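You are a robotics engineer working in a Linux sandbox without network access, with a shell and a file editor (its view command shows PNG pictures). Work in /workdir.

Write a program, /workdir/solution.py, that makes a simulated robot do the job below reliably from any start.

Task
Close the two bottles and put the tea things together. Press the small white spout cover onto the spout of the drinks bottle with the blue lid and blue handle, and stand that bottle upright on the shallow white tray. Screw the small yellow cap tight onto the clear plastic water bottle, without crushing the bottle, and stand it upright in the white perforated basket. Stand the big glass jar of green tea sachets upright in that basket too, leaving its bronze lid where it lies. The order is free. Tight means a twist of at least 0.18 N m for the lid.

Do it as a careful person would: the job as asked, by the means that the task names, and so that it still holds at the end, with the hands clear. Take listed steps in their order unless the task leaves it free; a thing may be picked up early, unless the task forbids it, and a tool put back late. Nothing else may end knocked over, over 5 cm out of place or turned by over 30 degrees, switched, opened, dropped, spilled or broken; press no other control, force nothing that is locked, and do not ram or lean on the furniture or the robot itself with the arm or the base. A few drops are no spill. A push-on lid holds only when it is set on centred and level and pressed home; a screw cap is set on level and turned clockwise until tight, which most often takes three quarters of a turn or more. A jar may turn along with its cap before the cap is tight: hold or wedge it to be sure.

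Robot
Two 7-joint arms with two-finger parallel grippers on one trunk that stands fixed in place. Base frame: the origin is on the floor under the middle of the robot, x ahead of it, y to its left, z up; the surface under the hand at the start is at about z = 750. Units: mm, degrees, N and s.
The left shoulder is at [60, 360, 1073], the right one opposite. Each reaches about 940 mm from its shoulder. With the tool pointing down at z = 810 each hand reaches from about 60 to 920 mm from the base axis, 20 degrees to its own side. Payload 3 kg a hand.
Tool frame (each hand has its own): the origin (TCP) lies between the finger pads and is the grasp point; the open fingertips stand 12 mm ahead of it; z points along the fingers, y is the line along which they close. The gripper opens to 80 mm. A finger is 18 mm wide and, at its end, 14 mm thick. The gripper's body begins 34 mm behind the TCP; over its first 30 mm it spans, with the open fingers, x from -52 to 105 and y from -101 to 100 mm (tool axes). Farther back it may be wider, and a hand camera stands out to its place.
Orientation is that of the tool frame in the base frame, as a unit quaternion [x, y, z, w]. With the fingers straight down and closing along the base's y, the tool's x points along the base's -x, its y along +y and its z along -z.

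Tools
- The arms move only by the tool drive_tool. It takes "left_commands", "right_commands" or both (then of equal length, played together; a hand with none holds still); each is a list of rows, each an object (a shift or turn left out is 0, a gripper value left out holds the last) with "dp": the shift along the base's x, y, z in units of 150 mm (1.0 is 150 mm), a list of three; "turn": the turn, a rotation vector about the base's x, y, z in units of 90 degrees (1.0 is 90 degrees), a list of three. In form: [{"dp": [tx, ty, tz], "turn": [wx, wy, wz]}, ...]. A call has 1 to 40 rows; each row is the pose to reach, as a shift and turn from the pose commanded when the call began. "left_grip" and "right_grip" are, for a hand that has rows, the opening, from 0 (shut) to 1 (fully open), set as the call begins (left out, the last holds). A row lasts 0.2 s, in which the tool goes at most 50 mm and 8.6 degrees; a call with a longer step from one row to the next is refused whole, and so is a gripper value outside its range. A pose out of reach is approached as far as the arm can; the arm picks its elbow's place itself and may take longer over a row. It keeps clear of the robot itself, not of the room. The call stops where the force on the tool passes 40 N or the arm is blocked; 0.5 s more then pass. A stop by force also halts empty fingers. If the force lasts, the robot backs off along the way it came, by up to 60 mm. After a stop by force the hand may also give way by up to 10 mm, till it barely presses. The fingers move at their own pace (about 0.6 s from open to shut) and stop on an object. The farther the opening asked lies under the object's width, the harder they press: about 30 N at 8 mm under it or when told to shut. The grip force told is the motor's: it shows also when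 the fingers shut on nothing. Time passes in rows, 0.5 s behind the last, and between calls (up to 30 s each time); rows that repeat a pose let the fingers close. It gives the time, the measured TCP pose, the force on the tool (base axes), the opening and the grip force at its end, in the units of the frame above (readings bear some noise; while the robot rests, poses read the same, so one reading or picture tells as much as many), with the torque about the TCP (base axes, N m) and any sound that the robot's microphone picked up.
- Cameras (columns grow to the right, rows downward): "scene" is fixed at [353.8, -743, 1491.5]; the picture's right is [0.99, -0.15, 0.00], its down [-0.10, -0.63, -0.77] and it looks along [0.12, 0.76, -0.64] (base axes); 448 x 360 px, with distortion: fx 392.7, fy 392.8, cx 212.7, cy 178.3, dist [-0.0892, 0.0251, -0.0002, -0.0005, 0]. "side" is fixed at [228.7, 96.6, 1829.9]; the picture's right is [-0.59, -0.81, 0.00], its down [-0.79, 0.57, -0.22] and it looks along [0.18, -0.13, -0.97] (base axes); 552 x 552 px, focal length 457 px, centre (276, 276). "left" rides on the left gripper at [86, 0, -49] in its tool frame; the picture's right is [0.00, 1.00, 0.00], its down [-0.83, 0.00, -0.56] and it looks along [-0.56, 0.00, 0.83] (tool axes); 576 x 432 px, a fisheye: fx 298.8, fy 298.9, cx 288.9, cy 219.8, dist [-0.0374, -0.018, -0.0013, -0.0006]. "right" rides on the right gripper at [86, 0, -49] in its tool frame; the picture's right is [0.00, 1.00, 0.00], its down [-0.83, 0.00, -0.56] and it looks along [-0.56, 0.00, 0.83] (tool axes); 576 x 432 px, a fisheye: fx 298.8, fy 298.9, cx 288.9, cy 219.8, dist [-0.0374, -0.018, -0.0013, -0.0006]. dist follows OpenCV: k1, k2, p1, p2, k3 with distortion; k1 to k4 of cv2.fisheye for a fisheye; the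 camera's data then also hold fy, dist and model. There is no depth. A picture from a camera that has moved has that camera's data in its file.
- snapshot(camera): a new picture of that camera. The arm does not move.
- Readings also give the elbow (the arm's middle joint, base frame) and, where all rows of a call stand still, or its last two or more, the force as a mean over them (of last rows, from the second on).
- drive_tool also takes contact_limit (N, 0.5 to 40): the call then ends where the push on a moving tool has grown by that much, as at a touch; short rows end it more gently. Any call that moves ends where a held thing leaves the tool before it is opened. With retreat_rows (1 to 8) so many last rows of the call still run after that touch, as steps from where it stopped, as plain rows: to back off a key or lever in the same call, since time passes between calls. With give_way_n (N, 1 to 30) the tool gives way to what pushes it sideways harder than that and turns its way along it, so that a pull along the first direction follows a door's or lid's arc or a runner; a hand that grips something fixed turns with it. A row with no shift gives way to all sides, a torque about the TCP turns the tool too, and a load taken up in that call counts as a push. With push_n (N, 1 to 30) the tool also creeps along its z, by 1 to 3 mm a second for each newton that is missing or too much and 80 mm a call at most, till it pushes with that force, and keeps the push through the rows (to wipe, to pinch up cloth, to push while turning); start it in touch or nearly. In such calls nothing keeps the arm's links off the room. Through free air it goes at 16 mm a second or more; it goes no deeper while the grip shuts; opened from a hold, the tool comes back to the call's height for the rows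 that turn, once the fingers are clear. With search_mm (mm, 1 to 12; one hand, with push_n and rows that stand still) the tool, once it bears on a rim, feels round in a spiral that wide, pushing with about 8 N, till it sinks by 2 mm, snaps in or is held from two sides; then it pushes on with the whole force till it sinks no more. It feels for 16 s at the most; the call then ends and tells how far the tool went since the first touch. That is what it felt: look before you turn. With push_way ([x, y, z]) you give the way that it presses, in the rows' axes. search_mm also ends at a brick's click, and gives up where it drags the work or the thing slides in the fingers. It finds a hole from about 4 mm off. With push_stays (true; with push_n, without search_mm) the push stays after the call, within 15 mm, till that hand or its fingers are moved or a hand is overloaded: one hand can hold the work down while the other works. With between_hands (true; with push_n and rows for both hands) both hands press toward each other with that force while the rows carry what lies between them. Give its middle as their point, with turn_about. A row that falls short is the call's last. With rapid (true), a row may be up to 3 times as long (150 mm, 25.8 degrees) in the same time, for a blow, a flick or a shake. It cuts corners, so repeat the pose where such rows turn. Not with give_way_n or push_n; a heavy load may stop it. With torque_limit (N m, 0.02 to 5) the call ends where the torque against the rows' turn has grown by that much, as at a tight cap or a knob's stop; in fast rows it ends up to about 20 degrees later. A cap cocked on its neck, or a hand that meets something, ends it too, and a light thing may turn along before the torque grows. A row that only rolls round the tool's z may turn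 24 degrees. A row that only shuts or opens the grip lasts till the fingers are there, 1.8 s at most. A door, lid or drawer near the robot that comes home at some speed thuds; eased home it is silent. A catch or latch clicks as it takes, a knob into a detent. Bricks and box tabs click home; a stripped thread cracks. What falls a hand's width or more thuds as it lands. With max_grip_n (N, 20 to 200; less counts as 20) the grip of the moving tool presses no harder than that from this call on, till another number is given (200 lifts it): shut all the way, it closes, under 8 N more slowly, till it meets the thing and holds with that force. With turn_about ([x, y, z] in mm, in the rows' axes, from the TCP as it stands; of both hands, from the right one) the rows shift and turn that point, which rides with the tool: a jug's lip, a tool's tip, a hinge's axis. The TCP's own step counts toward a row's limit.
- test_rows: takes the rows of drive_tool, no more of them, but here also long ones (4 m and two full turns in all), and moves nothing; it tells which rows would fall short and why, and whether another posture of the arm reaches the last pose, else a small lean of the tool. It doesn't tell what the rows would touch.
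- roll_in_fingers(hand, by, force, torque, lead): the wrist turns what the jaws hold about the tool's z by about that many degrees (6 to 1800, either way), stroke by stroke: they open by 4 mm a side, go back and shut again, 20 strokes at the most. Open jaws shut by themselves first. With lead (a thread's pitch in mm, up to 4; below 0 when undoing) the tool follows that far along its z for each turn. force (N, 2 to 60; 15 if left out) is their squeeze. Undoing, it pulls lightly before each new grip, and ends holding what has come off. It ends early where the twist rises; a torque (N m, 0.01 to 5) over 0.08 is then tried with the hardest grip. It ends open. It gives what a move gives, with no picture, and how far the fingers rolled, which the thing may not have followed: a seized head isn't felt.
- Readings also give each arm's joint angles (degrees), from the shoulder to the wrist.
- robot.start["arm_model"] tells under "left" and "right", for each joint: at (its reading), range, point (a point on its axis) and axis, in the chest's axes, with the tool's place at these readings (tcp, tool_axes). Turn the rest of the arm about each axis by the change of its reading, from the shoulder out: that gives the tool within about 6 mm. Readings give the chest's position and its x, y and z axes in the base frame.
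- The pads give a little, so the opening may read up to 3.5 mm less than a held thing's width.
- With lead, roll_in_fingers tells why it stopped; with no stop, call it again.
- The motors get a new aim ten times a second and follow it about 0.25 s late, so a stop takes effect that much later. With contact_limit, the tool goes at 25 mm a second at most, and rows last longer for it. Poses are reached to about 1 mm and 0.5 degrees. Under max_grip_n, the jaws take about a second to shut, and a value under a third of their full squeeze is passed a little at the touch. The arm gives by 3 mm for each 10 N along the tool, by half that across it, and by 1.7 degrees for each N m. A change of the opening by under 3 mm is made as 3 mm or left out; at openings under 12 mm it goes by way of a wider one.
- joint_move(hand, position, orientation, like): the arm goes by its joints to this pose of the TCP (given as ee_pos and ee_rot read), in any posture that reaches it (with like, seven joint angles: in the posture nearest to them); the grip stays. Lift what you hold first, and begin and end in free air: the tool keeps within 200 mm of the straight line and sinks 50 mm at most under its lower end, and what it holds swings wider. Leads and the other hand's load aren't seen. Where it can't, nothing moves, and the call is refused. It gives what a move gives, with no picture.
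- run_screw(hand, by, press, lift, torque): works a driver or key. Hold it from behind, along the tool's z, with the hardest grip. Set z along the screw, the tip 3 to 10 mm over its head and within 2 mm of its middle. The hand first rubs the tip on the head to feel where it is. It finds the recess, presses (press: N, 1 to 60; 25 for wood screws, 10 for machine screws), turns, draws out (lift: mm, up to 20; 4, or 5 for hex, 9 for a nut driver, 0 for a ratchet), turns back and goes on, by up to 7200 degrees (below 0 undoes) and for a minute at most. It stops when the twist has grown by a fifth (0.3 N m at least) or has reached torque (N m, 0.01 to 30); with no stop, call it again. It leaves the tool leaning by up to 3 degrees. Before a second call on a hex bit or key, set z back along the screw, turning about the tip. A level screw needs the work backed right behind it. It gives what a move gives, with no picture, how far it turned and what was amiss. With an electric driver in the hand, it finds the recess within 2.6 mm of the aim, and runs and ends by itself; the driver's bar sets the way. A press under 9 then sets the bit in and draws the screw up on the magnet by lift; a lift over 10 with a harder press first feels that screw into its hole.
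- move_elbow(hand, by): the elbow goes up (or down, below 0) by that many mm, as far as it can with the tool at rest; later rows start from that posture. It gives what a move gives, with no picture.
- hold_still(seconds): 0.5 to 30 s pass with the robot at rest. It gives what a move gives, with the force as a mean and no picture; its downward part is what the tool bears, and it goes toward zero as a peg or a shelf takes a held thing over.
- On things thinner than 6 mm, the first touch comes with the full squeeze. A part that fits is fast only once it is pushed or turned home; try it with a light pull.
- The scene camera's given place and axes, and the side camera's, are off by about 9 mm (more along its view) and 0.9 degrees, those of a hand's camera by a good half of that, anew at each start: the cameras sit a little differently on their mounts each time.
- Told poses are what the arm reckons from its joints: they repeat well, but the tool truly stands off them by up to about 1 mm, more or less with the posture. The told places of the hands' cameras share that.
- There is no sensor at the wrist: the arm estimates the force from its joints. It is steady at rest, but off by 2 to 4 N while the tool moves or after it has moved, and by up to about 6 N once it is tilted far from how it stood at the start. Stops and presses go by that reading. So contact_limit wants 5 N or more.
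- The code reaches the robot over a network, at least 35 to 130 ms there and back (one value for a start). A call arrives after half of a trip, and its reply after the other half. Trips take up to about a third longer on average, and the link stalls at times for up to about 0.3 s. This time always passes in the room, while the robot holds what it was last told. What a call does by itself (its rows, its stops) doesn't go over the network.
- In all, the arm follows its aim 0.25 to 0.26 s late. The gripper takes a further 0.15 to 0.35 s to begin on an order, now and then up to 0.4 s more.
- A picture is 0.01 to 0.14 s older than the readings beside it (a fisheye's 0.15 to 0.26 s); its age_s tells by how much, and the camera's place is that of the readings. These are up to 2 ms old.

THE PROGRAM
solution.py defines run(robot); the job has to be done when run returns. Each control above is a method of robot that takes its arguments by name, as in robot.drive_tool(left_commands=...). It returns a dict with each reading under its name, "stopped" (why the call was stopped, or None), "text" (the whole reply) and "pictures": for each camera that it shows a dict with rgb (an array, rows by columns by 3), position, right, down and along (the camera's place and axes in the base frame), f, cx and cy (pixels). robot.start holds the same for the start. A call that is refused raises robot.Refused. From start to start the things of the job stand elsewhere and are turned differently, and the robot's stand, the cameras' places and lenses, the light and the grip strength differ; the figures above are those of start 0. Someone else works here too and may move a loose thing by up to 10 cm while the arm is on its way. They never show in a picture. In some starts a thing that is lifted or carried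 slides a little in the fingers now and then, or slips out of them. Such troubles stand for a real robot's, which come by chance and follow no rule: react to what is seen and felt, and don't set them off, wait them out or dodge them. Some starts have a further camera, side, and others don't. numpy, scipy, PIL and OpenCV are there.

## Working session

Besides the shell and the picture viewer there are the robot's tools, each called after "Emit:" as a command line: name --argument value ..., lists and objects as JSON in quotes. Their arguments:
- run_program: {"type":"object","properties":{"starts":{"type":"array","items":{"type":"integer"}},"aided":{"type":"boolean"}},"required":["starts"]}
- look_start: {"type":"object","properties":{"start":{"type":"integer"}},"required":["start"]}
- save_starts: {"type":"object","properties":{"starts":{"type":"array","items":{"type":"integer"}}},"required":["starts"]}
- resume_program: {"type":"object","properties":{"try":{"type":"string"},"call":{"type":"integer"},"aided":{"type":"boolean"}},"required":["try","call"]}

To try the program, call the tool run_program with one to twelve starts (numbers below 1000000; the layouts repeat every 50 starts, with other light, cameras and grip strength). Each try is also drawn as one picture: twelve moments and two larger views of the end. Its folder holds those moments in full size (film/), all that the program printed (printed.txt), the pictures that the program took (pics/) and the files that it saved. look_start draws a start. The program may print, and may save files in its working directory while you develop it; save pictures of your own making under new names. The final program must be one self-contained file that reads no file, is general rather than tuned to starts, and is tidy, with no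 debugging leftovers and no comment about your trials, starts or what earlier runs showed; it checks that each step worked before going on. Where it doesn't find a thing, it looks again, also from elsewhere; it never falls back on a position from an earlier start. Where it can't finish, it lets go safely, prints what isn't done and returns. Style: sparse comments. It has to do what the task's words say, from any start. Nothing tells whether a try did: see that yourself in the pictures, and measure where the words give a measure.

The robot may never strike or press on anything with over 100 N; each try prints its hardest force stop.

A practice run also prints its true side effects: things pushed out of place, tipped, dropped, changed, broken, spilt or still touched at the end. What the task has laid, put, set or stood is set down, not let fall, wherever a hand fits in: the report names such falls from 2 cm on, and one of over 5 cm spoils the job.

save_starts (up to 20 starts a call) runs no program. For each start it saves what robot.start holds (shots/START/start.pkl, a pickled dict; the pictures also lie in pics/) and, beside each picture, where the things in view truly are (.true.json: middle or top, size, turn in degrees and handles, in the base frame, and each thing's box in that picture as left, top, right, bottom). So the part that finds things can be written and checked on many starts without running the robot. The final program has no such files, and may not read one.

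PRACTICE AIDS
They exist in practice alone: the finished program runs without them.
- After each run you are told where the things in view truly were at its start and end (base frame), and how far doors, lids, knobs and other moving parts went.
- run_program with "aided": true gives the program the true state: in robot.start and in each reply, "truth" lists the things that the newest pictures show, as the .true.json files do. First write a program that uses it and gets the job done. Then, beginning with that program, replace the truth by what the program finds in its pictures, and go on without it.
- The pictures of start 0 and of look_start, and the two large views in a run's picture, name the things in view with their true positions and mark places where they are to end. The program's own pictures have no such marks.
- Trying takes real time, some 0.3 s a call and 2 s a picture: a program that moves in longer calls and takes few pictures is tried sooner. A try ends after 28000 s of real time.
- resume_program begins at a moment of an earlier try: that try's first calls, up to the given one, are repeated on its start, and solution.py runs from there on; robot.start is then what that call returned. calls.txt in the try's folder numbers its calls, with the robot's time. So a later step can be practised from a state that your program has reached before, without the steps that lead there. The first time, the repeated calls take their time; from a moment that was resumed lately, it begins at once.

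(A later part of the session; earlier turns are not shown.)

```bash
cd /workdir && cat src/25_view.py src/27_outline.py src/28_calib.py src/30_eyes.py
```

```text
# Colour measures on log colours taken relative to the table's wood.
LIGHT = np.float32([1, 1, 1]) / 3
COOL = np.float32([-1, 0, 1])
GREEN = np.float32([-0.5, 1, -0.5])


def ramp(value, low, high):
    return np.clip((value - low) / (high - low), 0, 1)


def at_height(xy, z):
    return make_pose(xy, z, 0)[..., :3]


def picture_axes(picture):
    return Rotation.from_matrix(np.array([picture[k] for k in ("right", "down", "along")]).T).as_matrix()


class Camera:
    """What is learnt of a hand's camera: how it sits on its mount, and how it renders the wood."""

    def __init__(self, picture, tcp):
        self.offset = (np.array(picture["position"]) - tcp) @ picture_axes(picture)
        self.mount = np.zeros(6)
        self.wood = np.zeros(3, np.float32)


class View:
    """One picture of a hand's fisheye camera."""

    def __init__(self, picture, camera, pose, gap):
        self.camera, self.pose, self.gap = camera, pose, gap
        self.told_axes = picture_axes(picture)
        self.focal = np.array([picture["f"], picture.get("fy", picture["f"])])
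        self.centre = np.array([picture["cx"], picture["cy"]])
        self.bend = np.r_[picture["dist"][::-1], 1]
        self.image = np.log(cv2.GaussianBlur(np.float32(picture["rgb"]), (0, 0), 0.6) + 8)
        self.clear = self.unblocked(gap)

    def frame(self):
        mount = self.camera.mount
        return (self.pose[:3] + self.told_axes @ (self.camera.offset + mount[:3]),
                self.told_axes @ Rotation.from_rotvec(mount[3:], degrees=True).as_matrix())

    def rays(self, points):
        place, axes = self.frame()
        return (points - place) @ axes

    def project(self, points):
        q = self.rays(points)
        r = np.hypot(q[..., 0], q[..., 1]) + 1e-9
        angle = np.minimum(np.arctan2(r, q[..., 2]), 1.5)
        return q[..., :2] * (angle * np.polyval(self.bend, angle ** 2) / r)[..., None] * self.focal + self.centre

    def unblocked(self, gap):
        """1 where the picture shows the room and not the hand or the lens's rim."""
        mask = np.zeros(self.image.shape[:2], np.float32)
        cv2.circle(mask, self.centre.astype(int).tolist(), 284, 1, -1)
        parts = [mesh((-10, 10), s * (gap / 2 + np.array([-1, 14])), (-14, 9)) for s in (-1, 1)]
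        parts += [mesh((-10, 10), s * (gap / 2 + np.array([10, 30])), (-12, -34)) for s in (-1, 1)]
        parts += [mesh((-30, 20), (y, y + 30), (-34, -45)) for y in range(-105, 100, 30)]
        for part in parts:
            outline = cv2.convexHull(np.int32(self.project(self.pose[:3] + part @ tool_axes(self.pose).T)))
            cv2.fillConvexPoly(mask, outline, 0)
        return cv2.erode(mask, np.ones((5, 5)), borderValue=0)

    def sample(self, pixels):
        """The colours at a table of pixels, and whether each is in sight."""
        pixels = np.float32(pixels)
        colours = cv2.remap(self.image, pixels, None, cv2.INTER_LINEAR) - self.camera.wood
        return colours, cv2.remap(self.clear, pixels, None, cv2.INTER_NEAREST)


class Chart:
    """A level grid over the work area, onto which pictures are laid."""

    def __init__(self, step):
        self.step = step
        self.xy = np.stack(np.meshgrid(np.arange(130, 1100, step), np.arange(-640, 640, step), indexing="ij"), -1)

    def lay(self, view, z):
        """The view's colours at height z, and how well it sees each cell (0 to 1)."""
        points = at_height(self.xy, z)
        colours, seen = view.sample(view.project(points))
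        ray = points - view.frame()[0]
        return colours, seen * np.clip(500 * -ray[..., 2] / (ray ** 2).sum(-1), 0, 1).astype(np.float32) ** 2

    def blend(self, views, z, measure):
        """The mean over the views of a measure of colour at height z."""
        total = weight = 0
        for view in views:
            colours, seen = self.lay(view, z)
            total, weight = total + measure(colours) * seen, weight + seen
        return total / (weight + 0.3)


# How an edge shows: (colour measure that is higher inside it, whether it may as well be lower).
YELLOWER, BLUER = (-4 * COOL, False), (4 * COOL, False)
WARMER, COOLER = (-8 * COOL, False), (8 * COOL, False)
WHITER = (6 * COOL + 4 * LIGHT, False)
DARKER, DRAWN = (-3 * LIGHT, False), (10 * LIGHT, True)


def own_axes(pose):
    """A thing's pose is given like a hand's, but its z points up."""
    return tool_axes(pose) * [-1, 1, -1]


def hoop(radius, z, angles=np.arange(0, 360, 8.0), flare=0.0):
    """Points of a level circle, the way along it and the way out of it."""
    return at_height(radius * heading(angles), z), at_height(heading(angles + 90), 0), at_height(heading(angles), flare)


def drum(eye, radius, low, high, ends=(True, True)):
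    """The outline of an upright cylinder as the eye sees it."""
    toward = np.degrees(np.arctan2(eye[1], eye[0]))
    half = np.degrees(np.arccos(min(1, radius / np.hypot(*eye[:2]))))
    angles = np.arange(0, 360, 8.0)
    facing = np.abs(wrap(angles - toward)) < half
    parts = [hoop(radius, z, angles[facing != (flare * (eye[2] - z) > 0)], flare)
             for z, flare, wanted in zip((low, high), (-1, 1), ends) if wanted]
    if half > 0:
        angles, z = mesh((toward - half, toward + half), np.arange(low + 1, high, 0.14 * radius)).T
        points, _, out = hoop(radius, z, angles)
        parts.append((points, 0 * points + (0, 0, 1), out))
    return tuple(np.concatenate(column) for column in zip(*parts))


def border(length, width, z, corner=25):
    """The straight sides of a level rectangle."""
    parts = []
    for angle, reach, side in zip((0, 90, 180, 270), (length, width) * 2, (width, length) * 2):
        points, along, out = hoop(reach / 2, z, np.full(int(side / 10), float(angle)))
        parts.append((points + along * np.linspace(-1, 1, len(points))[:, None] * (side / 2 - corner), along, out))
    return tuple(np.concatenate(column) for column in zip(*parts))


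def support(views, shape, poses, blur=0.0, in_hand=False):
    """How well the pictures show the shape's edges at each pose: 0 for not at all, up to 1."""
    middle = poses[len(poses) // 2]
    axes, total, count = own_axes(middle), 0, 0
    for view in views:
        eye = view.frame()[0]
        for (points, along, out), (measure, either) in shape((eye - middle[:3]) @ axes):
            here = middle[:3] + points @ axes.T
            pixels = view.project(here)
            seen = view.sample(pixels[None])[1][0] + in_hand > 0
            if not seen.any():
                continue
            along, out = (view.project(here + v @ axes.T)[seen] - pixels[seen] for v in (along, out))
            along = unit(along)
            across = turned(along, 90)
            across *= np.sign((across * out).sum(1))[:, None]
            reach = np.maximum(1.2, 0.7 * blur * view.focal[0] / np.linalg.norm(here[seen] - eye, axis=1))[:, None]
            pixels = view.project(poses[:, None, :3] + points[seen] @ own_axes(poses).transpose(0, 2, 1))
            step, stray = ((view.sample(pixels - reach * v)[0] - view.sample(pixels + reach * v)[0]) @ measure
                           for v in (across, along))
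            total = total + (((abs(step) if either else step) - abs(stray)) / (abs(step) + abs(stray) + 1)).sum(1)
            count += seen.sum()
    return total / (count + 8) + np.zeros(len(poses))


def align(views, shape, pose, span, in_hand=False):
    """The pose within the span that the pictures support best, and its support."""
    pose, span = np.array(pose, float), np.array(span, float)
    n = {0: 1, 1: 8, 2: 8, 3: 4}.get(np.count_nonzero(span), 3)
    while True:
        shifts = mesh(*(np.linspace(-s, s, 2 * n + 1) if s else (0,) for s in span))
        poses = pose + np.c_[turned(shifts[:, :2], pose[3]), shifts[:, 2:]]
        blur = span[:3].max() / n
        scores = support(views, shape, poses, blur, in_hand)
        pose = poses[scores.argmax()]
        if blur < 0.2:
            return pose, scores.max()
        span *= min(0.5, 2 / n)
        n = min(n, 4)


# The outline of an open finger's pad as its camera sees it: (out from the jaw, back from the TCP).
PAD = [(0, -8.1), (9.3, -8.1), (9.3, 6), (-0.5, 14.8), (-7, 14.8)]


def grain_matches(views, search, half=14):
    """Patches of the table top that two views share: (views, rays, weights)."""
    chart, grains, usable = Chart(1.5), [], []
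    for view in views:
        colours, seen = chart.lay(view, TABLE)
        light = colours @ LIGHT
        grains.append(np.tanh((cv2.GaussianBlur(light, (0, 0), 0.8) - cv2.GaussianBlur(light, (0, 0), 4)) / 0.03))
        usable.append(cv2.erode(seen, np.ones((2 * half + 1,) * 2)) > 0.2)
    wide, found = half + search, []
    for r, c in mesh(*(np.arange(wide, n - wide, 2 * half) for n in light.shape)).astype(int):
        for i, j in combinations([k for k, mask in enumerate(usable) if mask[r, c]], 2):
            fit = cv2.matchTemplate(grains[j][r - wide:r + wide + 1, c - wide:c + wide + 1],
                                    grains[i][r - half:r + half + 1, c - half:c + half + 1], cv2.TM_CCOEFF_NORMED)
            _, peak, _, (v, u) = cv2.minMaxLoc(fit)
            if peak < 0.7 or not (0 < u < 2 * search and 0 < v < 2 * search):
                continue
            q = fit[u - 1:u + 2, v - 1:v + 2].astype(float)
            skew = (q[0, 2] + q[2, 0] - q[0, 0] - q[2, 2]) / 4
            bend = np.array([[2 * peak - q[0, 1] - q[2, 1], skew], [skew, 2 * peak - q[1, 0] - q[1, 2]]])
            sharpness, ways = np.linalg.eigh(bend)
            if sharpness[0] > 1e-4:
                shift = np.linalg.solve(bend, [(q[2, 1] - q[0, 1]) / 2, (q[1, 2] - q[1, 0]) / 2])
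                spots = chart.xy[r, c] + [[0, 0], chart.step * (shift + (u, v) - search)]
                rays = [views[k].rays(at_height(s, TABLE)) for s, k in zip(spots, (i, j))]
                found.append(((i, j), rays, (ways * np.sqrt(sharpness / (1.02 - peak))).T))
    return [np.array(column) for column in zip(*found)]


def pad_matches(view, search):
    """For each dark finger pad: the view, where the pad is, and the ray along which it is seen."""
    for side in (-1, 1):
        corners = np.array([(-9, side * (view.gap / 2 + y), z) for y, z in PAD])
        ways = np.repeat(np.diff(corners, axis=0), 8, 0)
        points = np.repeat(corners[:-1], 8, 0) + ways * np.tile(np.linspace(0.15, 0.85, 8), len(PAD) - 1)[:, None]
        middle = corners.mean(0)
        edges = [((points - middle, unit(ways), unit(points - middle)), DARKER)]
        pose = view.pose + np.r_[own_axes(view.pose) @ middle, 0, 0]
        seen, score = align([view], lambda eye: edges, pose, (0, search, search, 0, 0), True)
        if score > 0.3:
            yield view, pose[:3], unit(view.rays(seen[:3]))


def calibrate(views):
    """Set the cameras' mounts so that the views agree on the table's grain and on where the fingers are."""
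    cameras = list(dict.fromkeys(view.camera for view in views))
    doubt = np.tile([4, 4, 4, 0.4, 0.4, 0.4], len(cameras))

    def misfit(x, scale):
        for camera, mount in zip(cameras, (x * doubt).reshape(-1, 6)):
            camera.mount = mount
        place, axes = (np.array(c)[pairs] for c in zip(*(view.frame() for view in views)))
        way = (axes @ rays[..., None])[..., 0]
        spots = place[..., :2] + way[..., :2] * (TABLE - place[..., 2:]) / way[..., 2:]
        error = (weights @ (spots[:, 0] - spots[:, 1])[..., None]).ravel() / scale
        askew = np.ravel([np.cross(unit(view.rays(point)), ray) for view, point, ray in pads]) * 1000 / scale
        return np.r_[np.sign(error) * np.sqrt(np.log1p(error ** 2)), askew, x]

    x = np.concatenate([camera.mount for camera in cameras]) / doubt
    for search, scales in ((14, (6, 3, 1.5)), (4, (1, 0.6))):
        pairs, rays, weights = grain_matches(views, search)
        pads = [match for camera in cameras
                for match in pad_matches(next(view for view in views if view.camera is camera), search)]
        for scale in scales:
            x = least_squares(misfit, x, args=(scale,), ftol=1e-5).x
        misfit(x, 1)


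def near_arc(eye, half):
    return np.degrees(np.arctan2(eye[1], eye[0])) + np.arange(-half, half + 1, 8.0)


# The edges that each thing shows to an eye, in its own frame.
SHAPES = {
    "water": lambda eye: [(hoop(16.2, 199.3, near_arc(eye, 100), -1), YELLOWER),
                          (hoop(14.4, 201.8, near_arc(eye, 80)), BLUER), (hoop(12.2, 213.9), DRAWN)],
    "capped": lambda eye: [(drum(eye, 15.1, 198.3, 216.3), YELLOWER)],
    "jar": lambda eye: [(hoop(41.5, 177), DRAWN), (hoop(41, 201), DRAWN),
                        (drum(eye, 61.8, 10, 154, (False, True)), DRAWN)],
    "blue": lambda eye: [(drum(eye, 43.5, 132, 165.7), COOLER)],
    "spout": lambda eye: [(drum(eye, 5.9, 170, 192.3), WARMER), (hoop(3.2, 193.8), DARKER)],
    "covered": lambda eye: [(drum(eye, 11.6, LID_Z, LID_Z + 31), WARMER)],
    "cap": lambda eye: [(drum(eye, 15.2, 0.5, 12.8), YELLOWER)],
    "cover": lambda eye: [(drum(eye, 11.6, 0.7, 31.4), COOLER)],
    "basket": lambda eye: [(border(287, 199, 80), WHITER)],
    "tray": lambda eye: [(border(170, 110, 21), WHITER)],
}


def yellow(colours):
    return ramp(-colours @ COOL, 0.3, 0.6)


def yellow_line(colours):
    cool = colours @ COOL
    return np.clip((cv2.GaussianBlur(cool, (0, 0), 2.5) - cool) / 0.2, -0.6, 0.6)


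def grey(colours):
    return ramp(colours @ COOL, 0.05, 0.25)


def white(colours):
    return ramp(colours @ COOL, 0.1, 0.22) * ramp(colours @ LIGHT, -0.3, 0.1)


def blue(colours):
    return ramp(colours @ COOL, 0.33, 0.55)


def green(colours):
    return ramp(colours[..., 1] - np.maximum(colours[..., 0], colours[..., 2]), 0.05, 0.15)


def wooden(colours):
    cool = colours @ COOL
    return ramp(cool, 0.22, 0.14) * ramp(cool, -0.3, -0.2) * ramp(colours @ LIGHT, -0.9, -0.6)


# Patches of colour that give a thing away: (height, colour, length, width, rounding, width of the surround).
PATCHES = {
    "basket": [(80, grey, 287, 199, 25, 20)],
    "tray": [(21, white, 170, 110, 15, 15)],
    "jar": [(80, green, 100, 100, 50, 50)],
    "blue": [(160, blue, 84, 84, 42, 25)],
    "water": [(200, yellow_line, 34, 34, 17, 5), (130, grey, 62, 62, 31, 20)],
    "cap": [(8, yellow, 30, 30, 15, 15)],
    "cover": [(22, grey, 22, 22, 11, 15)],
}


def candidates(chart, views, name, allowed, most=5):
    """The places and headings where the thing's colours stand out most."""
    yaws = np.arange(0, 180, 6) if name in BOXES else np.zeros(1)
    scores = np.zeros((len(yaws), *allowed.shape), np.float32)
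    for z, colour, length, width, rounding, surround in PATCHES[name]:
        picture = chart.blend(views, TABLE + z, colour)
        reach = int((np.hypot(length, width) / 2 + surround) / chart.step)
        cells = mesh(*[np.arange(-reach, reach + 1) * chart.step] * 2).reshape(2 * reach + 1, -1, 2)
        for score, yaw in zip(scores, yaws):
            out = Solids([0, 0, yaw, length / 2 - rounding, width / 2 - rounding, rounding, 0, 0]).plan_distance(cells)
            inner, outer = (out < 0) & (out > -surround), (out > 0) & (out < surround)
            score += cv2.filter2D(picture, -1, (inner / inner.sum() - outer / outer.sum())[..., 0])
    best = np.where(allowed, scores.max(0), -1)
    for _ in range(most):
        cell = np.unravel_index(best.argmax(), best.shape)
        yield make_pose(chart.xy[cell], TABLE, yaws[scores[:, cell[0], cell[1]].argmax()])
        best[np.linalg.norm(chart.xy - chart.xy[cell], axis=-1) < 30] = -1
```

```bash
cd /workdir && cat src/40_job.py; cat dev/teyes.py dev/prelude.py dev/mk.sh dev/off.py dev/data.py dev/lg.sh
```

```text
# How things are taken: (height of the TCP, opening beforehand, width held, greatest lean).
GRIPS = {
    "water": (207, 58, 28, 60),
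    "capped": (213, 60, 31, 40),
    "jar": (187, 30, 4.6, 30),
    "blue": (186, 40, 11, 30),
    "cap": (14, 54, 31, 0),
    "cover": (25, 46, 23, 0),
}
HOVER = 60.0
HOLD_Z, HOLD_LEAN = TABLE + 132, 80.0
CAP_SEAT = 206.5
TIGHT = 0.3


def spread(spots, apart, most):
    """The first few spots that lie apart from one another."""
    kept = []
    for spot in spots:
        if all(np.linalg.norm(spot - other) > apart for other in kept):
            kept.append(spot)
            if len(kept) == most:
                break
    return kept


class Job:
    def __init__(self, robot):
        self.world = World()
        self.things = self.world.things
        self.rig = Rig(robot, self.world)
        self.eyes = Eyes(self.rig)
        self.tight = self.pressed = False

    def grip_of(self, name):
        return GRIPS["capped" if name == "water" and self.tight else name]

    def ways(self, hand, name):
        """Ways to take a thing: (heading, lean, side of the jar's rim)."""
        lean = self.grip_of(name)[3]
        return mesh(np.arange(-210, 91, 15) * SIDE[hand], np.arange(-lean, lean + 1, 10),
                    (-1, 1) if name == "jar" else (0,))

    def grasp_pose(self, thing, way):
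        az, lean, side = np.moveaxis(way, -1, 0)
        xy = thing.xy + thing.grip + JAR_RIM * side[..., None] * heading(az + 90)
        return make_pose(xy, thing.foot + self.grip_of(thing.name)[0], az, lean)

    def rate_ways(self, hand, thing, **context):
        ways = self.ways(hand, thing.name)
        cost = self.rig.rate(hand, self.grasp_pose(thing, ways), self.grip_of(thing.name)[1], HOVER, **context)
        return cost + np.abs(ways[:, 1]) / 25 + np.abs(ways[:, 0] + 30 * SIDE[hand]) / 200

    def landing(self, name, goal, turn):
        thing = self.things[name]
        return Thing(name, goal.xy, thing.yaw + turn, goal.foot, turned(thing.grip, turn))

    def plan_transfer(self, name, goals):
        """The best hand, way to take, way to set down and goal; None if there is none."""
        rig, thing, solids = self.rig, self.things[name], self.world.solids([name])
        best = (np.inf, None)
        for hand in HANDS:
            ways, pick = self.ways(hand, name), self.rate_ways(hand, thing, target=name)
            if not np.isfinite(pick).any():
                continue
            turn = ways[:, 0] - ways[:, :1]
            same = (ways[:, None, 1:] == ways[:, 1:]).all(-1) & (np.abs(turn) < 140)
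            for goal in goals:
                pairs = np.where(same, pick[:, None] + self.rate_ways(hand, goal, solids=solids) + np.abs(turn) / 150, np.inf)
                for _ in range(5):
                    i, j = np.unravel_index(pairs.argmin(), pairs.shape)
                    if pairs[i, j] >= best[0]:
                        break
                    start = self.grasp_pose(thing, ways[i])
                    end = self.grasp_pose(self.landing(name, goal, turn[i, j]), ways[j])
                    effort = rig.carry_route(hand, name, start, end, rig.postures(hand, start[None])[0][0])[1]
                    if pairs[i, j] + effort / 300 < best[0]:
                        best = (pairs[i, j] + effort / 300, (hand, ways[i], ways[j], goal))
                    if np.isfinite(effort):
                        break
                    near = [(np.abs(ways - ways[k]) <= (30, 10, 0)).all(1) for k in (i, j)]
                    pairs[np.ix_(*near)] = np.inf
        return best[1]

    def holds(self, hand, name):
        return abs(self.rig.gap(hand) - self.grip_of(name)[2]) < 3.6

    def let_go(self, hand, name):
        self.rig.grip(hand, self.grip_of(name)[1])
        self.rig.move(hand, self.rig.pose(hand) + UP * HOVER)

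    def take(self, hand, name, way):
        rig, opening = self.rig, self.grip_of(name)[1]
        rig.travel(hand, self.grasp_pose(self.things[name], way) + UP * HOVER, opening)
        for rise in (34, None):
            before = self.things[name].xy
            thing = self.eyes.look(hand, name)
            if np.linalg.norm(thing.xy - before) > 15:
                rig.move(hand, np.r_[rig.pose(hand)[:2], (self.grasp_pose(thing, way) + UP * HOVER)[2:]])
                raise Setback(f"the {name} isn't where it was")
            if rise:
                rig.move(hand, self.grasp_pose(thing, way) + UP * rise, within=1.0)
        grasp = self.grasp_pose(thing, way)
        if np.linalg.norm((rig.pose(hand) - grasp)[:2]) > 1.0:
            rig.move(hand, np.r_[grasp[:2], rig.pose(hand)[2], grasp[3:]], within=1.0)
        if not rig.feel(hand, grasp):
            rig.grip(hand, 0, max_grip_n=200)
            if self.holds(hand, name):
                return grasp
        self.let_go(hand, name)
        raise Setback(f"the {name} wasn't gripped")

    def set_down(self, hand, name, end):
        rig = self.rig
        if rig.pose(hand)[2] > end[2] + 26:
            rig.glide(hand, [end + UP * 22], 12)
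        touched = rig.feel(hand, end - UP * 6, 5, 3)
        note('set down', name, touched, rig.pose(hand) - end, rig.gap(hand))  #D
        self.let_go(hand, name)

    def transfer(self, name, plan):
        rig, (hand, way, last, goal) = self.rig, plan
        note('transfer', name, hand, way, last, self.things[name].xy, goal.xy)  #D
        grasp = self.take(hand, name, way)
        landing = self.landing(name, goal, last[0] - way[0])
        end = self.grasp_pose(landing, last)
        route = rig.carry_route(hand, name, grasp, end)[0]
        if route is None:
            self.let_go(hand, name)
            raise Setback(f"no way to carry the {name}")
        stopped = rig.glide(hand, route)
        if stopped or not self.holds(hand, name):
            st(rig, hand, 'LOST'); Rec.tag = 'lost'; rig.robot.snapshot(camera=hand); tr(name)  #D
            self.let_go(hand, name)
            self.things[name].xy = self.things[name].xy + (rig.pose(hand) - grasp)[:2]
            self.eyes.look(hand, name)
            raise Setback(f"the {name} was lost on the way: {stopped}")
        Rec.tag = 'over_' + name; rig.robot.snapshot(camera=hand); tr(name); st(rig, hand, 'over')  #D
        self.things[name] = landing
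        self.set_down(hand, name, end)
        self.eyes.look(hand, name)
        rig.park(hand)

    def plan_relay(self, name, goals):
        """A transfer to a spot from which one of the goals can be reached."""
        thing = self.things[name]
        spots, spare = self.world.free_spots(ROUND[name][0][0] + 10, [name], 30)
        detour = np.linalg.norm(spots - thing.xy, axis=1) + np.linalg.norm(spots - goals[0].xy, axis=1)
        cost = np.linalg.norm(spots - (560, 0), axis=1) + detour - 2 * np.minimum(spare, 60)
        for spot in spread(spots[np.argsort(cost)], 60, 10):
            plan = self.plan_transfer(name, [Thing(name, spot)])
            if plan:
                self.things[name] = self.landing(name, plan[3], plan[2][0] - plan[1][0])
                onward = self.plan_transfer(name, goals)
                self.things[name] = thing
                if onward:
                    return plan
        return None

    def move_thing(self, name, goals):
        """Carry it to one of the goals, by way of a spot in between where no hand reaches both."""
        for _ in range(2):
            plan = self.plan_transfer(name, goals) or self.plan_relay(name, goals)
            if plan is None:
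                break
            self.transfer(name, plan)
            if plan[3] in goals:
                return
        raise Setback(f"the {name} can't be carried there now")

    def inside(self, name, box):
        if name not in self.things or box not in self.things:
            return False
        length, width = BOXES[box][:2]
        room = np.array([length, width]) / 2 - ROUND[name][0][0]
        return bool((np.abs(self.things[box].local(self.things[name].xy)) < room).all())

    def slots(self, name, box):
        holder = self.things[box]
        foot = TABLE + BOXES[box][3]
        if box == "tray":
            return [Thing(name, holder.xy, foot=foot)]
        mate, offset = {"jar": ("water", 45), "water": ("jar", 69)}[name]
        sides = [-np.sign(holder.local(self.things[mate].xy)[0])] if self.inside(mate, box) else (-1, 1)
        return [Thing(name, holder.xy + s * offset * heading(holder.yaw), foot=foot) for s in sides]

    def put_in(self, name, box):
        self.move_thing(name, self.slots(name, box))
        if not self.inside(name, box):
            raise Setback(f"the {name} isn't in the {box}")

    def hold_pose(self, xy, az, back=0.0, rise=0.0):
        return make_pose(xy - (3 + back) * heading(az), HOLD_Z + rise, az, HOLD_LEAN)

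    def stations(self, spots, bias):
        """Ways to work on the water bottle at these spots, best first: (spot, holder, its heading, the other's)."""
        rig, solids = self.rig, self.world.solids(["water"])
        options = []
        bias = bias + 4 * np.clip(1 - (np.linalg.norm(spots - self.things["cap"].xy, axis=1) - 140) / 50, 0, 2)
        for holder in HANDS:
            if self.rate_ways(OTHER[holder], self.things["cap"], solids=self.world.solids(["cap", "water"])).min() == np.inf:
                continue
            grid = mesh(np.arange(len(spots)), -SIDE[holder] * np.arange(20, 121, 20))
            k, az = grid[:, 0].astype(int), grid[:, 1]
            cost = sum(rig.rate(holder, self.hold_pose(spots[k], az, back, rise), 80, 20, solids=solids)
                       for back, rise in ((0, 0), (20, 0), (65, 65))) * 0.7
            cost += bias[k] + np.abs(np.abs(az) - 85) / 60
            options += [(c, i, holder, a) for c, i, a in zip(cost, k, az) if np.isfinite(c)]
        for _, i, holder, az in sorted(options)[:120]:
            hand, bottle = OTHER[holder], Thing("water", spots[i])
            posture = rig.postures(holder, self.hold_pose(spots[i], az)[None])[0][0]
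            turns = np.arange(-180, 61, 30) * SIDE[hand]
            cost = rig.rate(hand, make_pose(spots[i], TABLE + 218, turns), 50, 80, solids=solids, other=posture)
            sweep = np.convolve(cost, np.ones(5), "valid") + np.abs(turns[2:-2] + 60 * SIDE[hand]) / 100
            fetch = self.rate_ways(hand, self.things["cap"], solids=self.world.solids(["cap", "water"], [bottle]))
            if sweep.min() < np.inf and fetch.min() < (np.inf if len(spots) == 1 else 2.5):
                yield spots[i], holder, az, turns[2:-2][sweep.argmin()] - 45

    def station(self):
        """Bring the water bottle to where one hand can hold it while the other screws."""
        for _ in range(3):
            here = self.things["water"].xy
            for station in self.stations(here[None], np.zeros(1)):
                return station
            spots, spare = self.world.free_spots(33, ["water"], 25)
            bias = np.linalg.norm(spots - here, axis=1) / 150 + np.clip(1 - spare / 60, 0, 1)
            spots = spread((station[0] for station in self.stations(spots, bias)), 45, 4)
            if not spots:
                break
            self.move_thing("water", [Thing("water", spot) for spot in spots])
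        raise Setback("there is no room to work on the water bottle")

    def fetch(self, hand, name):
        """Pick up the cap or the cover."""
        cost = self.rate_ways(hand, self.things[name], target=name)
        if cost.min() == np.inf:
            raise Setback(f"the {name} can't be reached now")
        grasp = self.take(hand, name, self.ways(hand, name)[cost.argmin()])
        self.rig.move(hand, grasp + UP * HOVER)
        del self.things[name]

    def seat(self, hand, name, onto, az, top, seat):
        """Lower the held cap or cover over the neck or spout, whose top and seat are given."""
        rig, height = self.rig, GRIPS[name][0]
        for attempt in range(4):
            for rise in (50, 14):
                thing = self.things[onto]
                rig.move(hand, make_pose(thing.xy + thing.grip, thing.foot + top + height + rise, az), within=1.0)
                self.eyes.look(hand, onto)
                offset = self.eyes.held(hand, name)
            thing = self.things[onto]
            pose = make_pose(thing.xy + thing.grip - offset[:2], thing.foot - offset[2], az)
            rig.move(hand, pose + UP * (top + 5), within=0.5)
            rig.feel(hand, pose + UP * (seat - 4), 5, 2)
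            note('seat', name, rig.pose(hand)[2] - pose[2] - seat, offset)  #D
            if rig.pose(hand)[2] - pose[2] > (top + seat) / 2:
                rig.stay(hand, 5, push_n=6, search_mm=4)
                note('searched', rig.pose(hand) - pose - UP * seat)  #D
            if rig.pose(hand)[2] - pose[2] < seat + 3:
                return
            rig.move(hand, rig.pose(hand) + UP * 15)
        raise Setback(f"the {name} doesn't go on")

    def screw_cap(self):
        rig = self.rig
        _, holder, hold_az, az = self.station()
        hand = OTHER[holder]
        note('station', self.things['water'].xy, holder, hold_az, az)  #D
        self.fetch(hand, "cap")
        rig.travel(hand, make_pose(self.things["water"].xy, TABLE + 330, az))
        xy = self.eyes.look(hand, "water").xy
        rig.travel(holder, self.hold_pose(xy, hold_az, 65, 65), 80)
        xy = self.eyes.look(hand, "water").xy
        rig.move(holder, self.hold_pose(xy, hold_az, 20), step=15)
        rig.feel(holder, self.hold_pose(xy, hold_az))
        rig.grip(holder, 0, max_grip_n=20)
        st(rig, holder, 'hold'); Rec.tag = 'hold'; rig.robot.snapshot(camera=holder)  #D
        self.seat(hand, "cap", "water", az, MOUTH_Z, CAP_SEAT)
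        rig.stay(hand, 5, push_n=5)
        reply = rig.call("roll_in_fingers", hand=hand, by=900, force=15, torque=TIGHT, lead=3)
        note('rolled', reply.get('fingers rolled'), reply['stopped'], rig.heard()); tr('cap', 'water')  #D
        rig.grip(hand, 0)
        rest = rig.twist(holder)
        for _ in range(8):
            rig.drive(hand, [rig.pose(hand) - [0, 0, 0, 3, 0]] * 5)
            note('twist', rest - rig.twist(holder), rig.twist(hand), rig.heard())  #D
            if rest - rig.twist(holder) > TIGHT:
                break
        self.tight = True
        self.let_go(hand, "cap")
        rig.grip(holder, 80, max_grip_n=200)
        rig.move(holder, [self.hold_pose(xy, hold_az, 20), self.hold_pose(xy, hold_az, 65, 65)], step=15)
        self.eyes.look(hand, "water")
        tr('cap', 'water')  #D
        rig.park(hand)
        rig.park(holder)

    def press_cover(self):
        rig, blue = self.rig, self.things["blue"]
        options = []
        for hand in HANDS:
            turns = self.ways(hand, "cover")[:, 0]
            cost = rig.rate(hand, make_pose(blue.xy + blue.grip, blue.foot + LID_Z + 25, turns), 46, 80, target="blue")
            cost += np.abs(turns + 30 * SIDE[hand]) / 200
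            fetch = self.rate_ways(hand, self.things["cover"], target="cover").min()
            options.append((cost.min() + fetch, hand, turns[cost.argmin()]))
        cost, hand, az = min(options)
        if cost == np.inf:
            raise Setback("no hand reaches both the cover and the spout")
        note('cover', hand, az, cost)  #D
        self.fetch(hand, "cover")
        rig.travel(hand, make_pose(blue.xy + blue.grip, blue.foot + SPOUT_Z + 90, az))
        self.seat(hand, "cover", "blue", az, SPOUT_Z, LID_Z)
        for force in (12, 18, 24, 30):
            rig.stay(hand, 8, push_n=force)
            st(rig, hand, f'push{force} {rig.heard()}'); tr('cover')  #D
            if "snap" in rig.heard():
                self.pressed = True
                break
        self.let_go(hand, "cover")
        self.eyes.look(hand, "blue")
        rig.park(hand)
        if not self.pressed:
            raise Setback("the cover didn't snap")

    def steps(self):
        """Each part of the job: (what it is, whether it is done, whether it may begin, how it is done)."""
        on_tray = self.inside("blue", "tray")
        return [
            ("screw the cap tight", self.tight, True, self.screw_cap),
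            ("stand the jar in the basket", self.inside("jar", "basket"), True, lambda: self.put_in("jar", "basket")),
            ("stand the water bottle in the basket", self.inside("water", "basket"), self.tight,
             lambda: self.put_in("water", "basket")),
            ("stand the drinks bottle on the tray", on_tray, True, lambda: self.put_in("blue", "tray")),
            ("press the spout cover on", self.pressed, on_tray, self.press_cover),
        ]

    def run(self):
        self.eyes.survey()
        tries = {}
        while True:
            todo = [(tries.get(text, 0) // 2, k, text, act) for k, (text, done, ready, act) in enumerate(self.steps())
                    if ready and not done and tries.get(text, 0) < 4]
            if not todo:
                break
            _, _, text, act = min(todo)
            tries[text] = tries.get(text, 0) + 1
            note('STEP', text)  #D
            try:
                act()
            except (Setback, KeyError) as why:
                note('SETBACK', why, _tb.format_exc().splitlines()[-4].strip()); print('SETBACK', text, why)  #D
                for hand in HANDS:
                    self.rig.park(hand)
                self.eyes.refresh()
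        for text, done, _, _ in self.steps():
            if not done:
                print("not done:", text)


def run(robot):
    robot = Rec(robot)  #D
    Job(robot).run()
class Eyes:
    def __init__(s,rig): s.rig=rig; s.world=rig.world; s.things=rig.world.things
    def snap(s,h,tag): Rec.tag=tag; s.rig.robot.snapshot(camera=h)
    def tour(s,views,tag):
        rig=s.rig
        for h in HANDS:
            for x,y,z,az,lean in views:
                try: rig.travel(h,make_pose((x,y*SIDE[h]),z,az*SIDE[h],lean),80)
                except Setback as e: note('view skipped',h,x,y,e); continue
                s.snap(h,tag)
            rig.park(h)
    def survey(s):
        rig=s.rig
        for h in HANDS:
            rig.move(h,make_pose((400,260*SIDE[h]),1150,0,-20)); s.snap(h,'first')
        for h in HANDS: rig.park(h)
        j=true_thing('jar').xy; d=np.round((j-[705,-38.5])/50)*50; s.world.corner=np.array([240,445.])+d
        s.world.litter=[(639+d[0],301+d[1],3,80,38,0,0,760),(820+d[0],-200+d[1],0,0,0,48,0,772),(589+d[0],-374+d[1],0,65,35,0,0,805)]
        dx=d[0]*0.7
        s.tour([(560+dx,180,1130,0,0),(560+dx,40,1100,50,0),(620+dx,160,1100,-60,0),(560+dx,120,1100,-150,-10),(430+dx,200,1080,-90,0)],'survey')
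        s.refresh(False)
        note('missing',[n for n in NAMES if n not in s.things],'shift',d)
    def refresh(s,tour=True):
        if tour: s.tour([(560,180,1130,0,0),(560,120,1100,-150,-10)],'again')
        for n in NAMES:
            t=true_thing(n)
            if t and not(n in('cap','cover') and t.foot>850): s.things[n]=t
    def look(s,h,n):
        s.snap(h,'look_'+n); s.things[n]=true_thing(n); return s.things[n]
    def held(s,h,n):
        t=true_thing(n); tr(n); o=np.r_[t.xy,t.foot]-s.rig.pose(h)[:3]
        return o*(np.abs(o)>1.2)


import pickle as _pk, time as _time, builtins as _b, traceback as _tb
np.set_printoptions(precision=1, suppress=True, linewidth=200)
_LOG = None
def note(*a):
    global _LOG
    if _LOG is None: _LOG = open('log.txt', 'w')
    _b.print(f'[{Rec.n}|{Rec.t:.0f}]', *[round(x, 2) if isinstance(x, float) else x for x in a], file=_LOG, flush=True)
WATCH = ['water bottle', 'big glass jar', 'blue bottle lid', 'lid', 'white spout cover', 'white plastic basket', 'shallow white tray', 'pink phone', 'game controller', 'bronze jar lid']
class Rec:
    n = 0; t = 0; truth = {}; k = 0; tag = ''
    def __init__(s, r):
        s.r = r; s.start = r.start; s.Refused = r.Refused; s.last = r.start; s.eat(r.start)
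    def eat(s, r):
        if 'left_ee_pos' in r: s.last = r; Rec.t = r['t']
        for x in r.get('truth') or []:
            o = Rec.truth.get(x['name']); Rec.truth[x['name']] = x
            if o and 'centre' in o and 'centre' in x and 'sachet' not in x['name'] and x['name'] in WATCH:
                d = np.linalg.norm(np.subtract(o['centre'], x['centre']))
                near = min(np.linalg.norm(np.subtract(s.last[h + '_ee_pos'], x['centre'])[:2]) + 99 * (s.last[h + '_grasp_force'] < 8) for h in HANDS)
                if (d > 4 and near > 60) or abs(o.get('tilt', 0) - x.get('tilt', 0)) > 2:
                    note('MOVED', x['name'], o['centre'], '->', x['centre'], 'yaw', o['yaw'], x['yaw'], 'tilt', x.get('tilt'), 'L', s.last['left_ee_pos'], 'R', s.last['right_ee_pos'])
        if r.get('text') and 'heard' in r['text']: note('HEARD', r['text'].splitlines()[-1])
        if r.get('stopped') and 'as much as was asked' not in r['stopped']: note('STOP', r['stopped'][:200])
    def __getattr__(s, name):
        f = getattr(s.r, name)
        def g(**kw):
            r = f(**kw)
            if name != 'test_rows': Rec.n += 1
            s.eat(r)
            if name == 'snapshot':
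                c = kw['camera']; d = dict(r['pictures'][c]); d.pop('rgb')
                d.update(cam=c, truth=r.get('truth'), n=Rec.n, tag=Rec.tag, state={k: v for k, v in s.last.items() if k.startswith(('left_', 'right_'))})
                d['png'] = cv2.imencode('.png', r['pictures'][c]['rgb'][..., ::-1])[1]
                _pk.dump(d, open(f'v{Rec.n:03d}_{c}_{Rec.tag}.pkl', 'wb')); Rec.tag = ''
            return r
        return g
def st(rig, h, tag=''):
    L = rig.state
    note(tag, h, rig.pose(h), 'F', L[h+'_wrist_force'], 'M', L[h+'_moment'], 'gap', L[h+'_finger_gap'], 'gf', L[h+'_grasp_force'], 'q', np.round(L[h+'_joint angles']).astype(int), (L.get('stopped') or '')[:70])
NAMES = {'water': 'water bottle', 'jar': 'big glass jar', 'blue': 'blue drinks bottle', 'cap': 'lid', 'cover': 'white spout cover', 'basket': 'white basket', 'tray': 'shallow white tray'}
def tr(*names):
    for n in names:
        t = Rec.truth.get(NAMES.get(n, n))
        if t: note('    T', n, t.get('centre', t.get('top')), 'yaw', t['yaw'], 'tilt', t.get('tilt'), t.get('foot_top_z'))
def true_thing(n, T=None):
    t = (T or Rec.truth).get(NAMES[n])
    if not t: return None
    xy = np.array(t.get('centre', t.get('top'))[:2]); foot = t.get('foot_top_z', [750])[0]
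    if n == 'blue':
        return Thing(n, xy - 21 * heading(t['yaw']), t['yaw'], foot, turned([2.7, -7.3], t['yaw']))
    return Thing(n, xy, t['yaw'], foot)
#!/bin/bash
cd /workdir; cat src/*.py dev/prelude.py $1 > solution.py; python3 -c "import ast;ast.parse(open('solution.py').read())"
import sys,os,glob,pickle,json
src=''.join(open(f).read() for f in sorted(glob.glob('/workdir/src/*.py')))+open('/workdir/dev/prelude.py').read()
exec(compile(src,'all','exec'))
def note(*a): print(*[round(x,2) if isinstance(x,float) else x for x in a])
from mont import mont
class Fake:
    Refused=RuntimeError
    def __init__(s,n): s.start=pickle.load(open(f'/workdir/shots/{n}/start.pkl','rb'))
def rd(f):
    d=pickle.load(open(f,'rb'))
    if 'png' in d: d['rgb']=cv2.imdecode(d['png'],1)[...,::-1].copy()
    return d
from off import *
np.set_printoptions(precision=2,suppress=True,linewidth=200)
def pose_of(state,h):
    a=Rotation.from_quat(state[h+'_ee_rot']).as_matrix()
    return np.r_[state[h+'_ee_pos'],np.degrees(np.arctan2(-a[0,1],a[1,1])),np.degrees(np.arctan2(-a[2,0],-a[2,2]))]
def load(run):
    cams={}; vs=[]; T={}
    for f in sorted(glob.glob(f'{run}/v*.pkl')):
        d=rd(f); h=d['cam']
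        if h not in HANDS: continue
        if h not in cams: cams[h]=Camera(d,np.array(d['state'][h+'_ee_pos']))
        v=View(d,cams[h],pose_of(d['state'],h),d['state'][h+'_finger_gap'])
        for t in d['truth'] or []: T[t['name']]=t
        v.T=dict(T); v.fresh={t['name'] for t in d['truth'] or []}; v.tag=d['tag']; v.hand=h; v.rgb=d['rgb']; v.n=d['n']; v.run=run; v.gap=d['state'][h+'_finger_gap']; v.state=d['state']; vs.append(v)
    return cams,vs
RUNS=sorted(glob.glob('/workdir/runs/014_*'))+sorted(glob.glob('/workdir/runs/016_*'))
def ready(run,force=False):
    cams,vs=load(run); f=run+'/cal.pk'
    sv=[v for v in vs if v.tag in('first','survey')]
    T=sv[-1].T; d=np.round((true_thing('jar',T).xy-[705,-38.5])/50)*50
    for v in vs: v.shift=d
    if force or not os.path.exists(f):
        calibrate(sv)
        G=at_height(mesh(np.arange(300,800,10),np.arange(-300,300,10))+d,750)
        for h in HANDS:
            out=[]
            for v in sv:
                if v.hand==h: c,ok=v.sample(v.project(G)[None]); out.append(c[ok>0])
            cams[h].wood=np.median(np.concatenate(out),0)
        pickle.dump({h:(c.mount,c.wood) for h,c in cams.items()},open(f,'wb'))
    for h,(m,w) in pickle.load(open(f,'rb')).items(): cams[h].mount=m; cams[h].wood=w
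    return cams,vs
#!/bin/bash
# usage: lg.sh RUN [pattern]
for d in /workdir/runs/$1_start*; do echo "== $(basename $d)"; grep -E "${2:-MOVED|STOP|SETBACK|LOST|missing|skipped|searched|rolled|set down|HEARD}" $d/log.txt | grep -v "STOP the twist" | cut -c1-${3:-190}; done
```

```bash
cd /workdir && cat dev/shapes.py dev/show.py dev/mont.py dev/setup0.py dev/plan0.py; ls runs/016_start4 | head -80; ls view | head -80
```

```text
from data import *
def near(eye,half=100): 
    return np.degrees(np.arctan2(eye[1],eye[0]))+np.arange(-half,half+1,8.)
SH={
 'water':lambda e,a=16.2,b=199,c=14.4,d=201.5,f=12.2,g=213.6:[(hoop(a,b,near(e),-1),YELLOWER),(hoop(c,d,near(e,80)),(-YELLOWER[0],False)),(hoop(f,g),DRAWN)],
 'capped':lambda e,a=15.1,b=198.5,c=216.5:[(drum(e,a,b,c),YELLOWER)],
 'cap':lambda e,a=15.2,b=0.5,c=12.8:[(drum(e,a,b,c),YELLOWER)],
 'cover':lambda e,a=11.6,b=0.5,c=31.2:[(drum(e,a,b,c),COOLER)],
 'blue':lambda e,a=43.5,b=132,c=166:[(drum(e,a,b,c),COOLER)],
 'spout':lambda e,a=5.9,b=169.7,c=192,d=3.2,f=193.5:[(drum(e,a,b,c),WARMER),(hoop(d,f),DARKER)],
 'jar':lambda e,a=41.5,b=176,c=41,d=200,f=61.8,g=153.5:[(hoop(a,b),DRAWN),(hoop(c,d),DRAWN),(drum(e,f,10,g,(False,True)),DRAWN)],
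 'basket':lambda e,a=287,b=199,c=81:[(border(a,b,c),WHITER)],
 'tray':lambda e,a=170,b=110,c=22:[(border(a,b,c),WHITER)],
}
D=[ready(r)[1] for r in RUNS]
allv=[v for vs in D for v in vs]
def tp(v,n):
    t=true_thing({'capped':'water','spout':'blue'}.get(n,n),v.T); return make_pose(t.xy+(t.grip if n=='spout' else 0),t.foot,t.yaw)
def capped(v): return 940<true_thing('cap',v.T).foot<958 and np.linalg.norm(true_thing('cap',v.T).xy-true_thing('water',v.T).xy)<3
def covered(v): return 915<true_thing('cover',v.T).foot<930
def sel(n):
    if n=='water': return [v for v in allv if v.tag=='look_water' and not capped(v) and NAMES['water'] in v.fresh]
    if n=='capped': return [v for v in allv if v.tag=='look_water' and capped(v)]
    if n=='spout': return [v for v in allv if v.tag=='look_blue' and not covered(v)]
    return [v for v in allv if v.tag=='look_'+n and NAMES[n] in v.fresh and not ('start4' in v.run and n=='cap' and v.n>50)]
def draw(v,shape,p,im=None,col=(0,0,255),s=1):
    im=cv2.resize(v.rgb[...,::-1],None,fx=s,fy=s,interpolation=cv2.INTER_CUBIC) if im is None else im
    A=own_axes(p)
    for (P,_,_),_ in shape((v.frame()[0]-p[:3])@A):
        for u in v.project(p[:3]+P@A.T): cv2.circle(im,tuple(np.int32(((u+0.5)*s-0.5)*16)),8,col,-1,cv2.LINE_AA,4)
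    return im
def crop(v,shape,p,size=220,**k):
    A=own_axes(p); U=np.concatenate([v.project(p[:3]+P@A.T) for (P,_,_),_ in shape((v.frame()[0]-p[:3])@A)])
    c=(U.min(0)+U.max(0))/2; w=(U.max(0)-U.min(0)).max()*1.3+10; s=size/w
    im=draw(v,shape,p,s=s,**k); return cv2.getRectSubPix(im,(size,size),tuple(map(float,c*s)))
def test(n,shape=None,span=10,show=False,neg=False,vs=None):
    rng=np.random.default_rng(0); shape=shape or SH[n]; E=[];S=[];N=[];ims=[];lab=[]
    for v in vs or sel(n):
        p=tp(v,n); q,s=align([v],shape,p+np.r_[rng.uniform(-.7,.7,2)*span,0,0,0],(span,span,0,0,0))
        q,s=align([v],shape,q,(1,1,0,0,0))
        E.append(turned((q-p)[:2],-v.pose[3])); S.append(s)
        if neg: N.append(align([v],shape,p+np.r_[heading(rng.uniform(0,360))*rng.uniform(40,100),0,0,0],(span,span,0,0,0))[1])
        if show: ims.append(crop(v,shape,q)); lab.append(f'{v.run[-2:]}/{v.n} {s:.2f} {E[-1][0]:.1f} {E[-1][1]:.1f}')
    E=np.array(E); 
    if show: 
        o=np.argsort(S); o=np.r_[o[:8],np.argsort(-np.linalg.norm(E,axis=1))[:8],o[-8:]]; mont([ims[i] for i in o],f'view/{n}.png',8,1.0,[lab[i] for i in o])
    print(n,len(E),'bias',np.median(E,0),'sd',E.std(0),'max',abs(E).max(0),'sup',np.percentile(S,[0,10,50,100]),'neg',np.percentile(N,[50,90,100]) if neg else '')
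    return np.mean(S)
def tune(n,f,steps,vs=None,rounds=3,free=(1.5,1.5,0,0,0),verbose=True):
    import inspect
    x=np.array(f.__defaults__,float); vs=vs or [v for v in sel(n) if abs(v.pose[4])<35]
    groups=[g if isinstance(g,list) else [g] for g in vs]
    P=[align(g,f,tp(g[-1],n),np.array(free)*4) for g in groups]; keep=[i for i,p in enumerate(P) if p[1]>0.15]
    groups=[groups[i] for i in keep]; P=[P[i][0] for i in keep]
    grid=mesh(*[np.linspace(-s,s,5)*0.5 if s else (0,) for s in free])
    def val(x): return np.mean([support(g,lambda e:f(e,*x),p+grid).max() for g,p in zip(groups,P)])
    steps=np.array(steps,float)
    for r in range(rounds):
        for i,s in enumerate(steps):
            if not s: continue
            d=np.arange(-2,3)*s; y=[val(x+np.eye(len(x))[i]*k) for k in d]; x[i]+=d[np.argmax(y)]
        P=[align(g,lambda e:f(e,*x),p,free)[0] for g,p in zip(groups,P)]
        steps*=0.6
    print(n,x,max(y)); return lambda e:f(e,*x)
import sys; sys.path.insert(0,'/workdir/dev')
import pickle,cv2,glob
from mont import mont
out,cols,scale=sys.argv[1],int(sys.argv[2]),float(sys.argv[3])
fs=sys.argv[4:]
mont([cv2.imdecode(pickle.load(open(f,'rb'))['png'],1) if f.endswith('pkl') else f for f in fs],out,cols,scale,[f[-34:-4] for f in fs])
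import sys,cv2,numpy as np,os
def mont(files,out,cols=3,scale=1.0,labels=None):
    ims=[]
    for i,f in enumerate(files):
        im=cv2.imread(f) if isinstance(f,str) else f
        if im is None: im=np.zeros((100,100,3),np.uint8)
        im=cv2.resize(im,None,fx=scale,fy=scale,interpolation=cv2.INTER_CUBIC if scale>1 else cv2.INTER_AREA)
        l=labels[i] if labels else (f[-28:] if isinstance(f,str) else '')
        cv2.putText(im,l,(3,14),0,0.45,(0,255,255),1)
        ims.append(im)
    h=max(i.shape[0] for i in ims);w=max(i.shape[1] for i in ims)
    rows=(len(ims)+cols-1)//cols
    M=np.zeros((rows*h,cols*w,3),np.uint8)
    for k,i in enumerate(ims):
        r,c=divmod(k,cols);M[r*h:r*h+i.shape[0],c*w:c*w+i.shape[1]]=i
    cv2.imwrite(out,M)
if __name__=='__main__':
    mont(sys.argv[4:],sys.argv[1],int(sys.argv[2]),float(sys.argv[3]))
from off import *
import off; exec(open('/workdir/dev/teyes.py').read(),off.__dict__)
import time
def setup(n):
    r=Fake(n); T={}
    for f in glob.glob(f'/workdir/shots/{n}/pics/*.true.json'):
        for t in json.load(open(f))['things']: T[t['name']]=t
    for f in sorted(glob.glob(f'/workdir/runs/*_start{n}/v*survey.pkl'))[:12]:
        for t in pickle.load(open(f,'rb'))['truth'] or []: T.setdefault(t['name'],t)
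    job=Job(r); w=job.world; rig=job.rig
    for k in NAMES:
        t=true_thing(k,T)
        if t: w.things[k]=t
    d=np.round((w.things['jar'].xy-[705,-38.5])/50)*50; w.corner=np.array([240,445.])+d
    w.litter=[(639+d[0],301+d[1],3,80,38,0,0,760),(820+d[0],-200+d[1],0,0,0,48,0,772),(589+d[0],-374+d[1],0,65,35,0,0,805)]
    w.things['cap']=Thing('cap',d+[580,150]); w.things['cover']=Thing('cover',d+[540,40])
    if 'basket' not in w.things or 'blue' not in w.things: return None
    rig.state=dict(rig.state)
    for h in HANDS:
        q=rig.postures(h,rig.parked[h][None])[0][0]; rig.state[h+'_joint angles']=np.degrees(q)
    return job
from setup0 import *
for n in map(int,sys.argv[1:]):
    job=setup(n)
    if not job: print(n,'skip'); continue
    w=job.world; rig=job.rig
    def transfer(name,plan):
        h,a,b,g=plan; print(f'{name}:{h[0]}{a[0]:.0f}/{a[1]:.0f}>{g.xy.round().astype(int)}',end=' '); w.things[name]=job.landing(name,g,b[0]-a[0])
    job.transfer=transfer
    t=time.time(); print(n,end=' ')
    for f in(job.station,lambda:(w.things.pop('cap'),setattr(job,'tight',True),job.put_in('jar','basket')),lambda:job.put_in('water','basket'),lambda:job.put_in('blue','tray')):
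        try:
            o=f()
            if f==job.station: print('st',o[1][0],int(o[2]),int(o[3]),end=' ')
        except Setback as e: print('FAIL',e,end=' ')
    print('%.0fs'%(time.time()-t))
cal.pk
calls.txt
film
film.png
log.txt
pics
printed.txt
solution.py
v002_left_first.pkl
v004_right_first.pkl
v010_left_survey.pkl
v012_left_survey.pkl
v014_left_survey.pkl
v016_left_survey.pkl
v018_left_survey.pkl
v022_right_survey.pkl
v024_right_survey.pkl
v026_right_survey.pkl
v028_right_survey.pkl
v030_right_survey.pkl
v034_left_look_water.pkl
v036_left_look_water.pkl
v040_left_over_water.pkl
v044_left_look_water.pkl
v047_right_look_cap.pkl
v049_right_look_cap.pkl
v055_left_again.pkl
v057_left_again.pkl
v061_right_again.pkl
v064_right_again.pkl
v067_right_look_water.pkl
v069_right_look_water.pkl
v073_right_over_water.pkl
v077_right_look_water.pkl
v080_right_look_water.pkl
v084_left_again.pkl
v087_left_again.pkl
v091_right_again.pkl
v094_right_again.pkl
v097_right_look_jar.pkl
v099_right_look_jar.pkl
v103_right_over_jar.pkl
v108_right_look_jar.pkl
v111_right_look_blue.pkl
v113_right_look_blue.pkl
v117_right_over_blue.pkl
v122_right_look_blue.pkl
v126_left_again.pkl
v129_left_again.pkl
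v133_right_again.pkl
v135_right_again.pkl
v139_left_look_cover.pkl
v141_left_look_cover.pkl
v147_left_look_blue.pkl
v150_left_look_blue.pkl
v162_left_look_blue.pkl
v165_left_again.pkl
v168_left_again.pkl
v171_right_again.pkl
v173_right_again.pkl
v176_left_again.pkl
v179_left_again.pkl
v182_right_again.pkl
v185_right_again.pkl
v189_left_look_water.pkl
v191_left_look_water.pkl
v195_left_over_water.pkl
v199_left_look_water.pkl
v202_left_look_water.pkl
v206_left_again.pkl
v209_left_again.pkl
v212_right_again.pkl
v215_right_again.pkl
v218_left_look_cap.pkl
v220_left_look_cap.pkl
v225_left_look_water.pkl
v227_left_look_water.pkl
v231_right_hold.pkl
v233_left_look_water.pkl
v235_left_look_water.pkl
a.png
b.png
blue.png
cap.png
capped.png
cover.png
jar.png
spout.png
water.png
```

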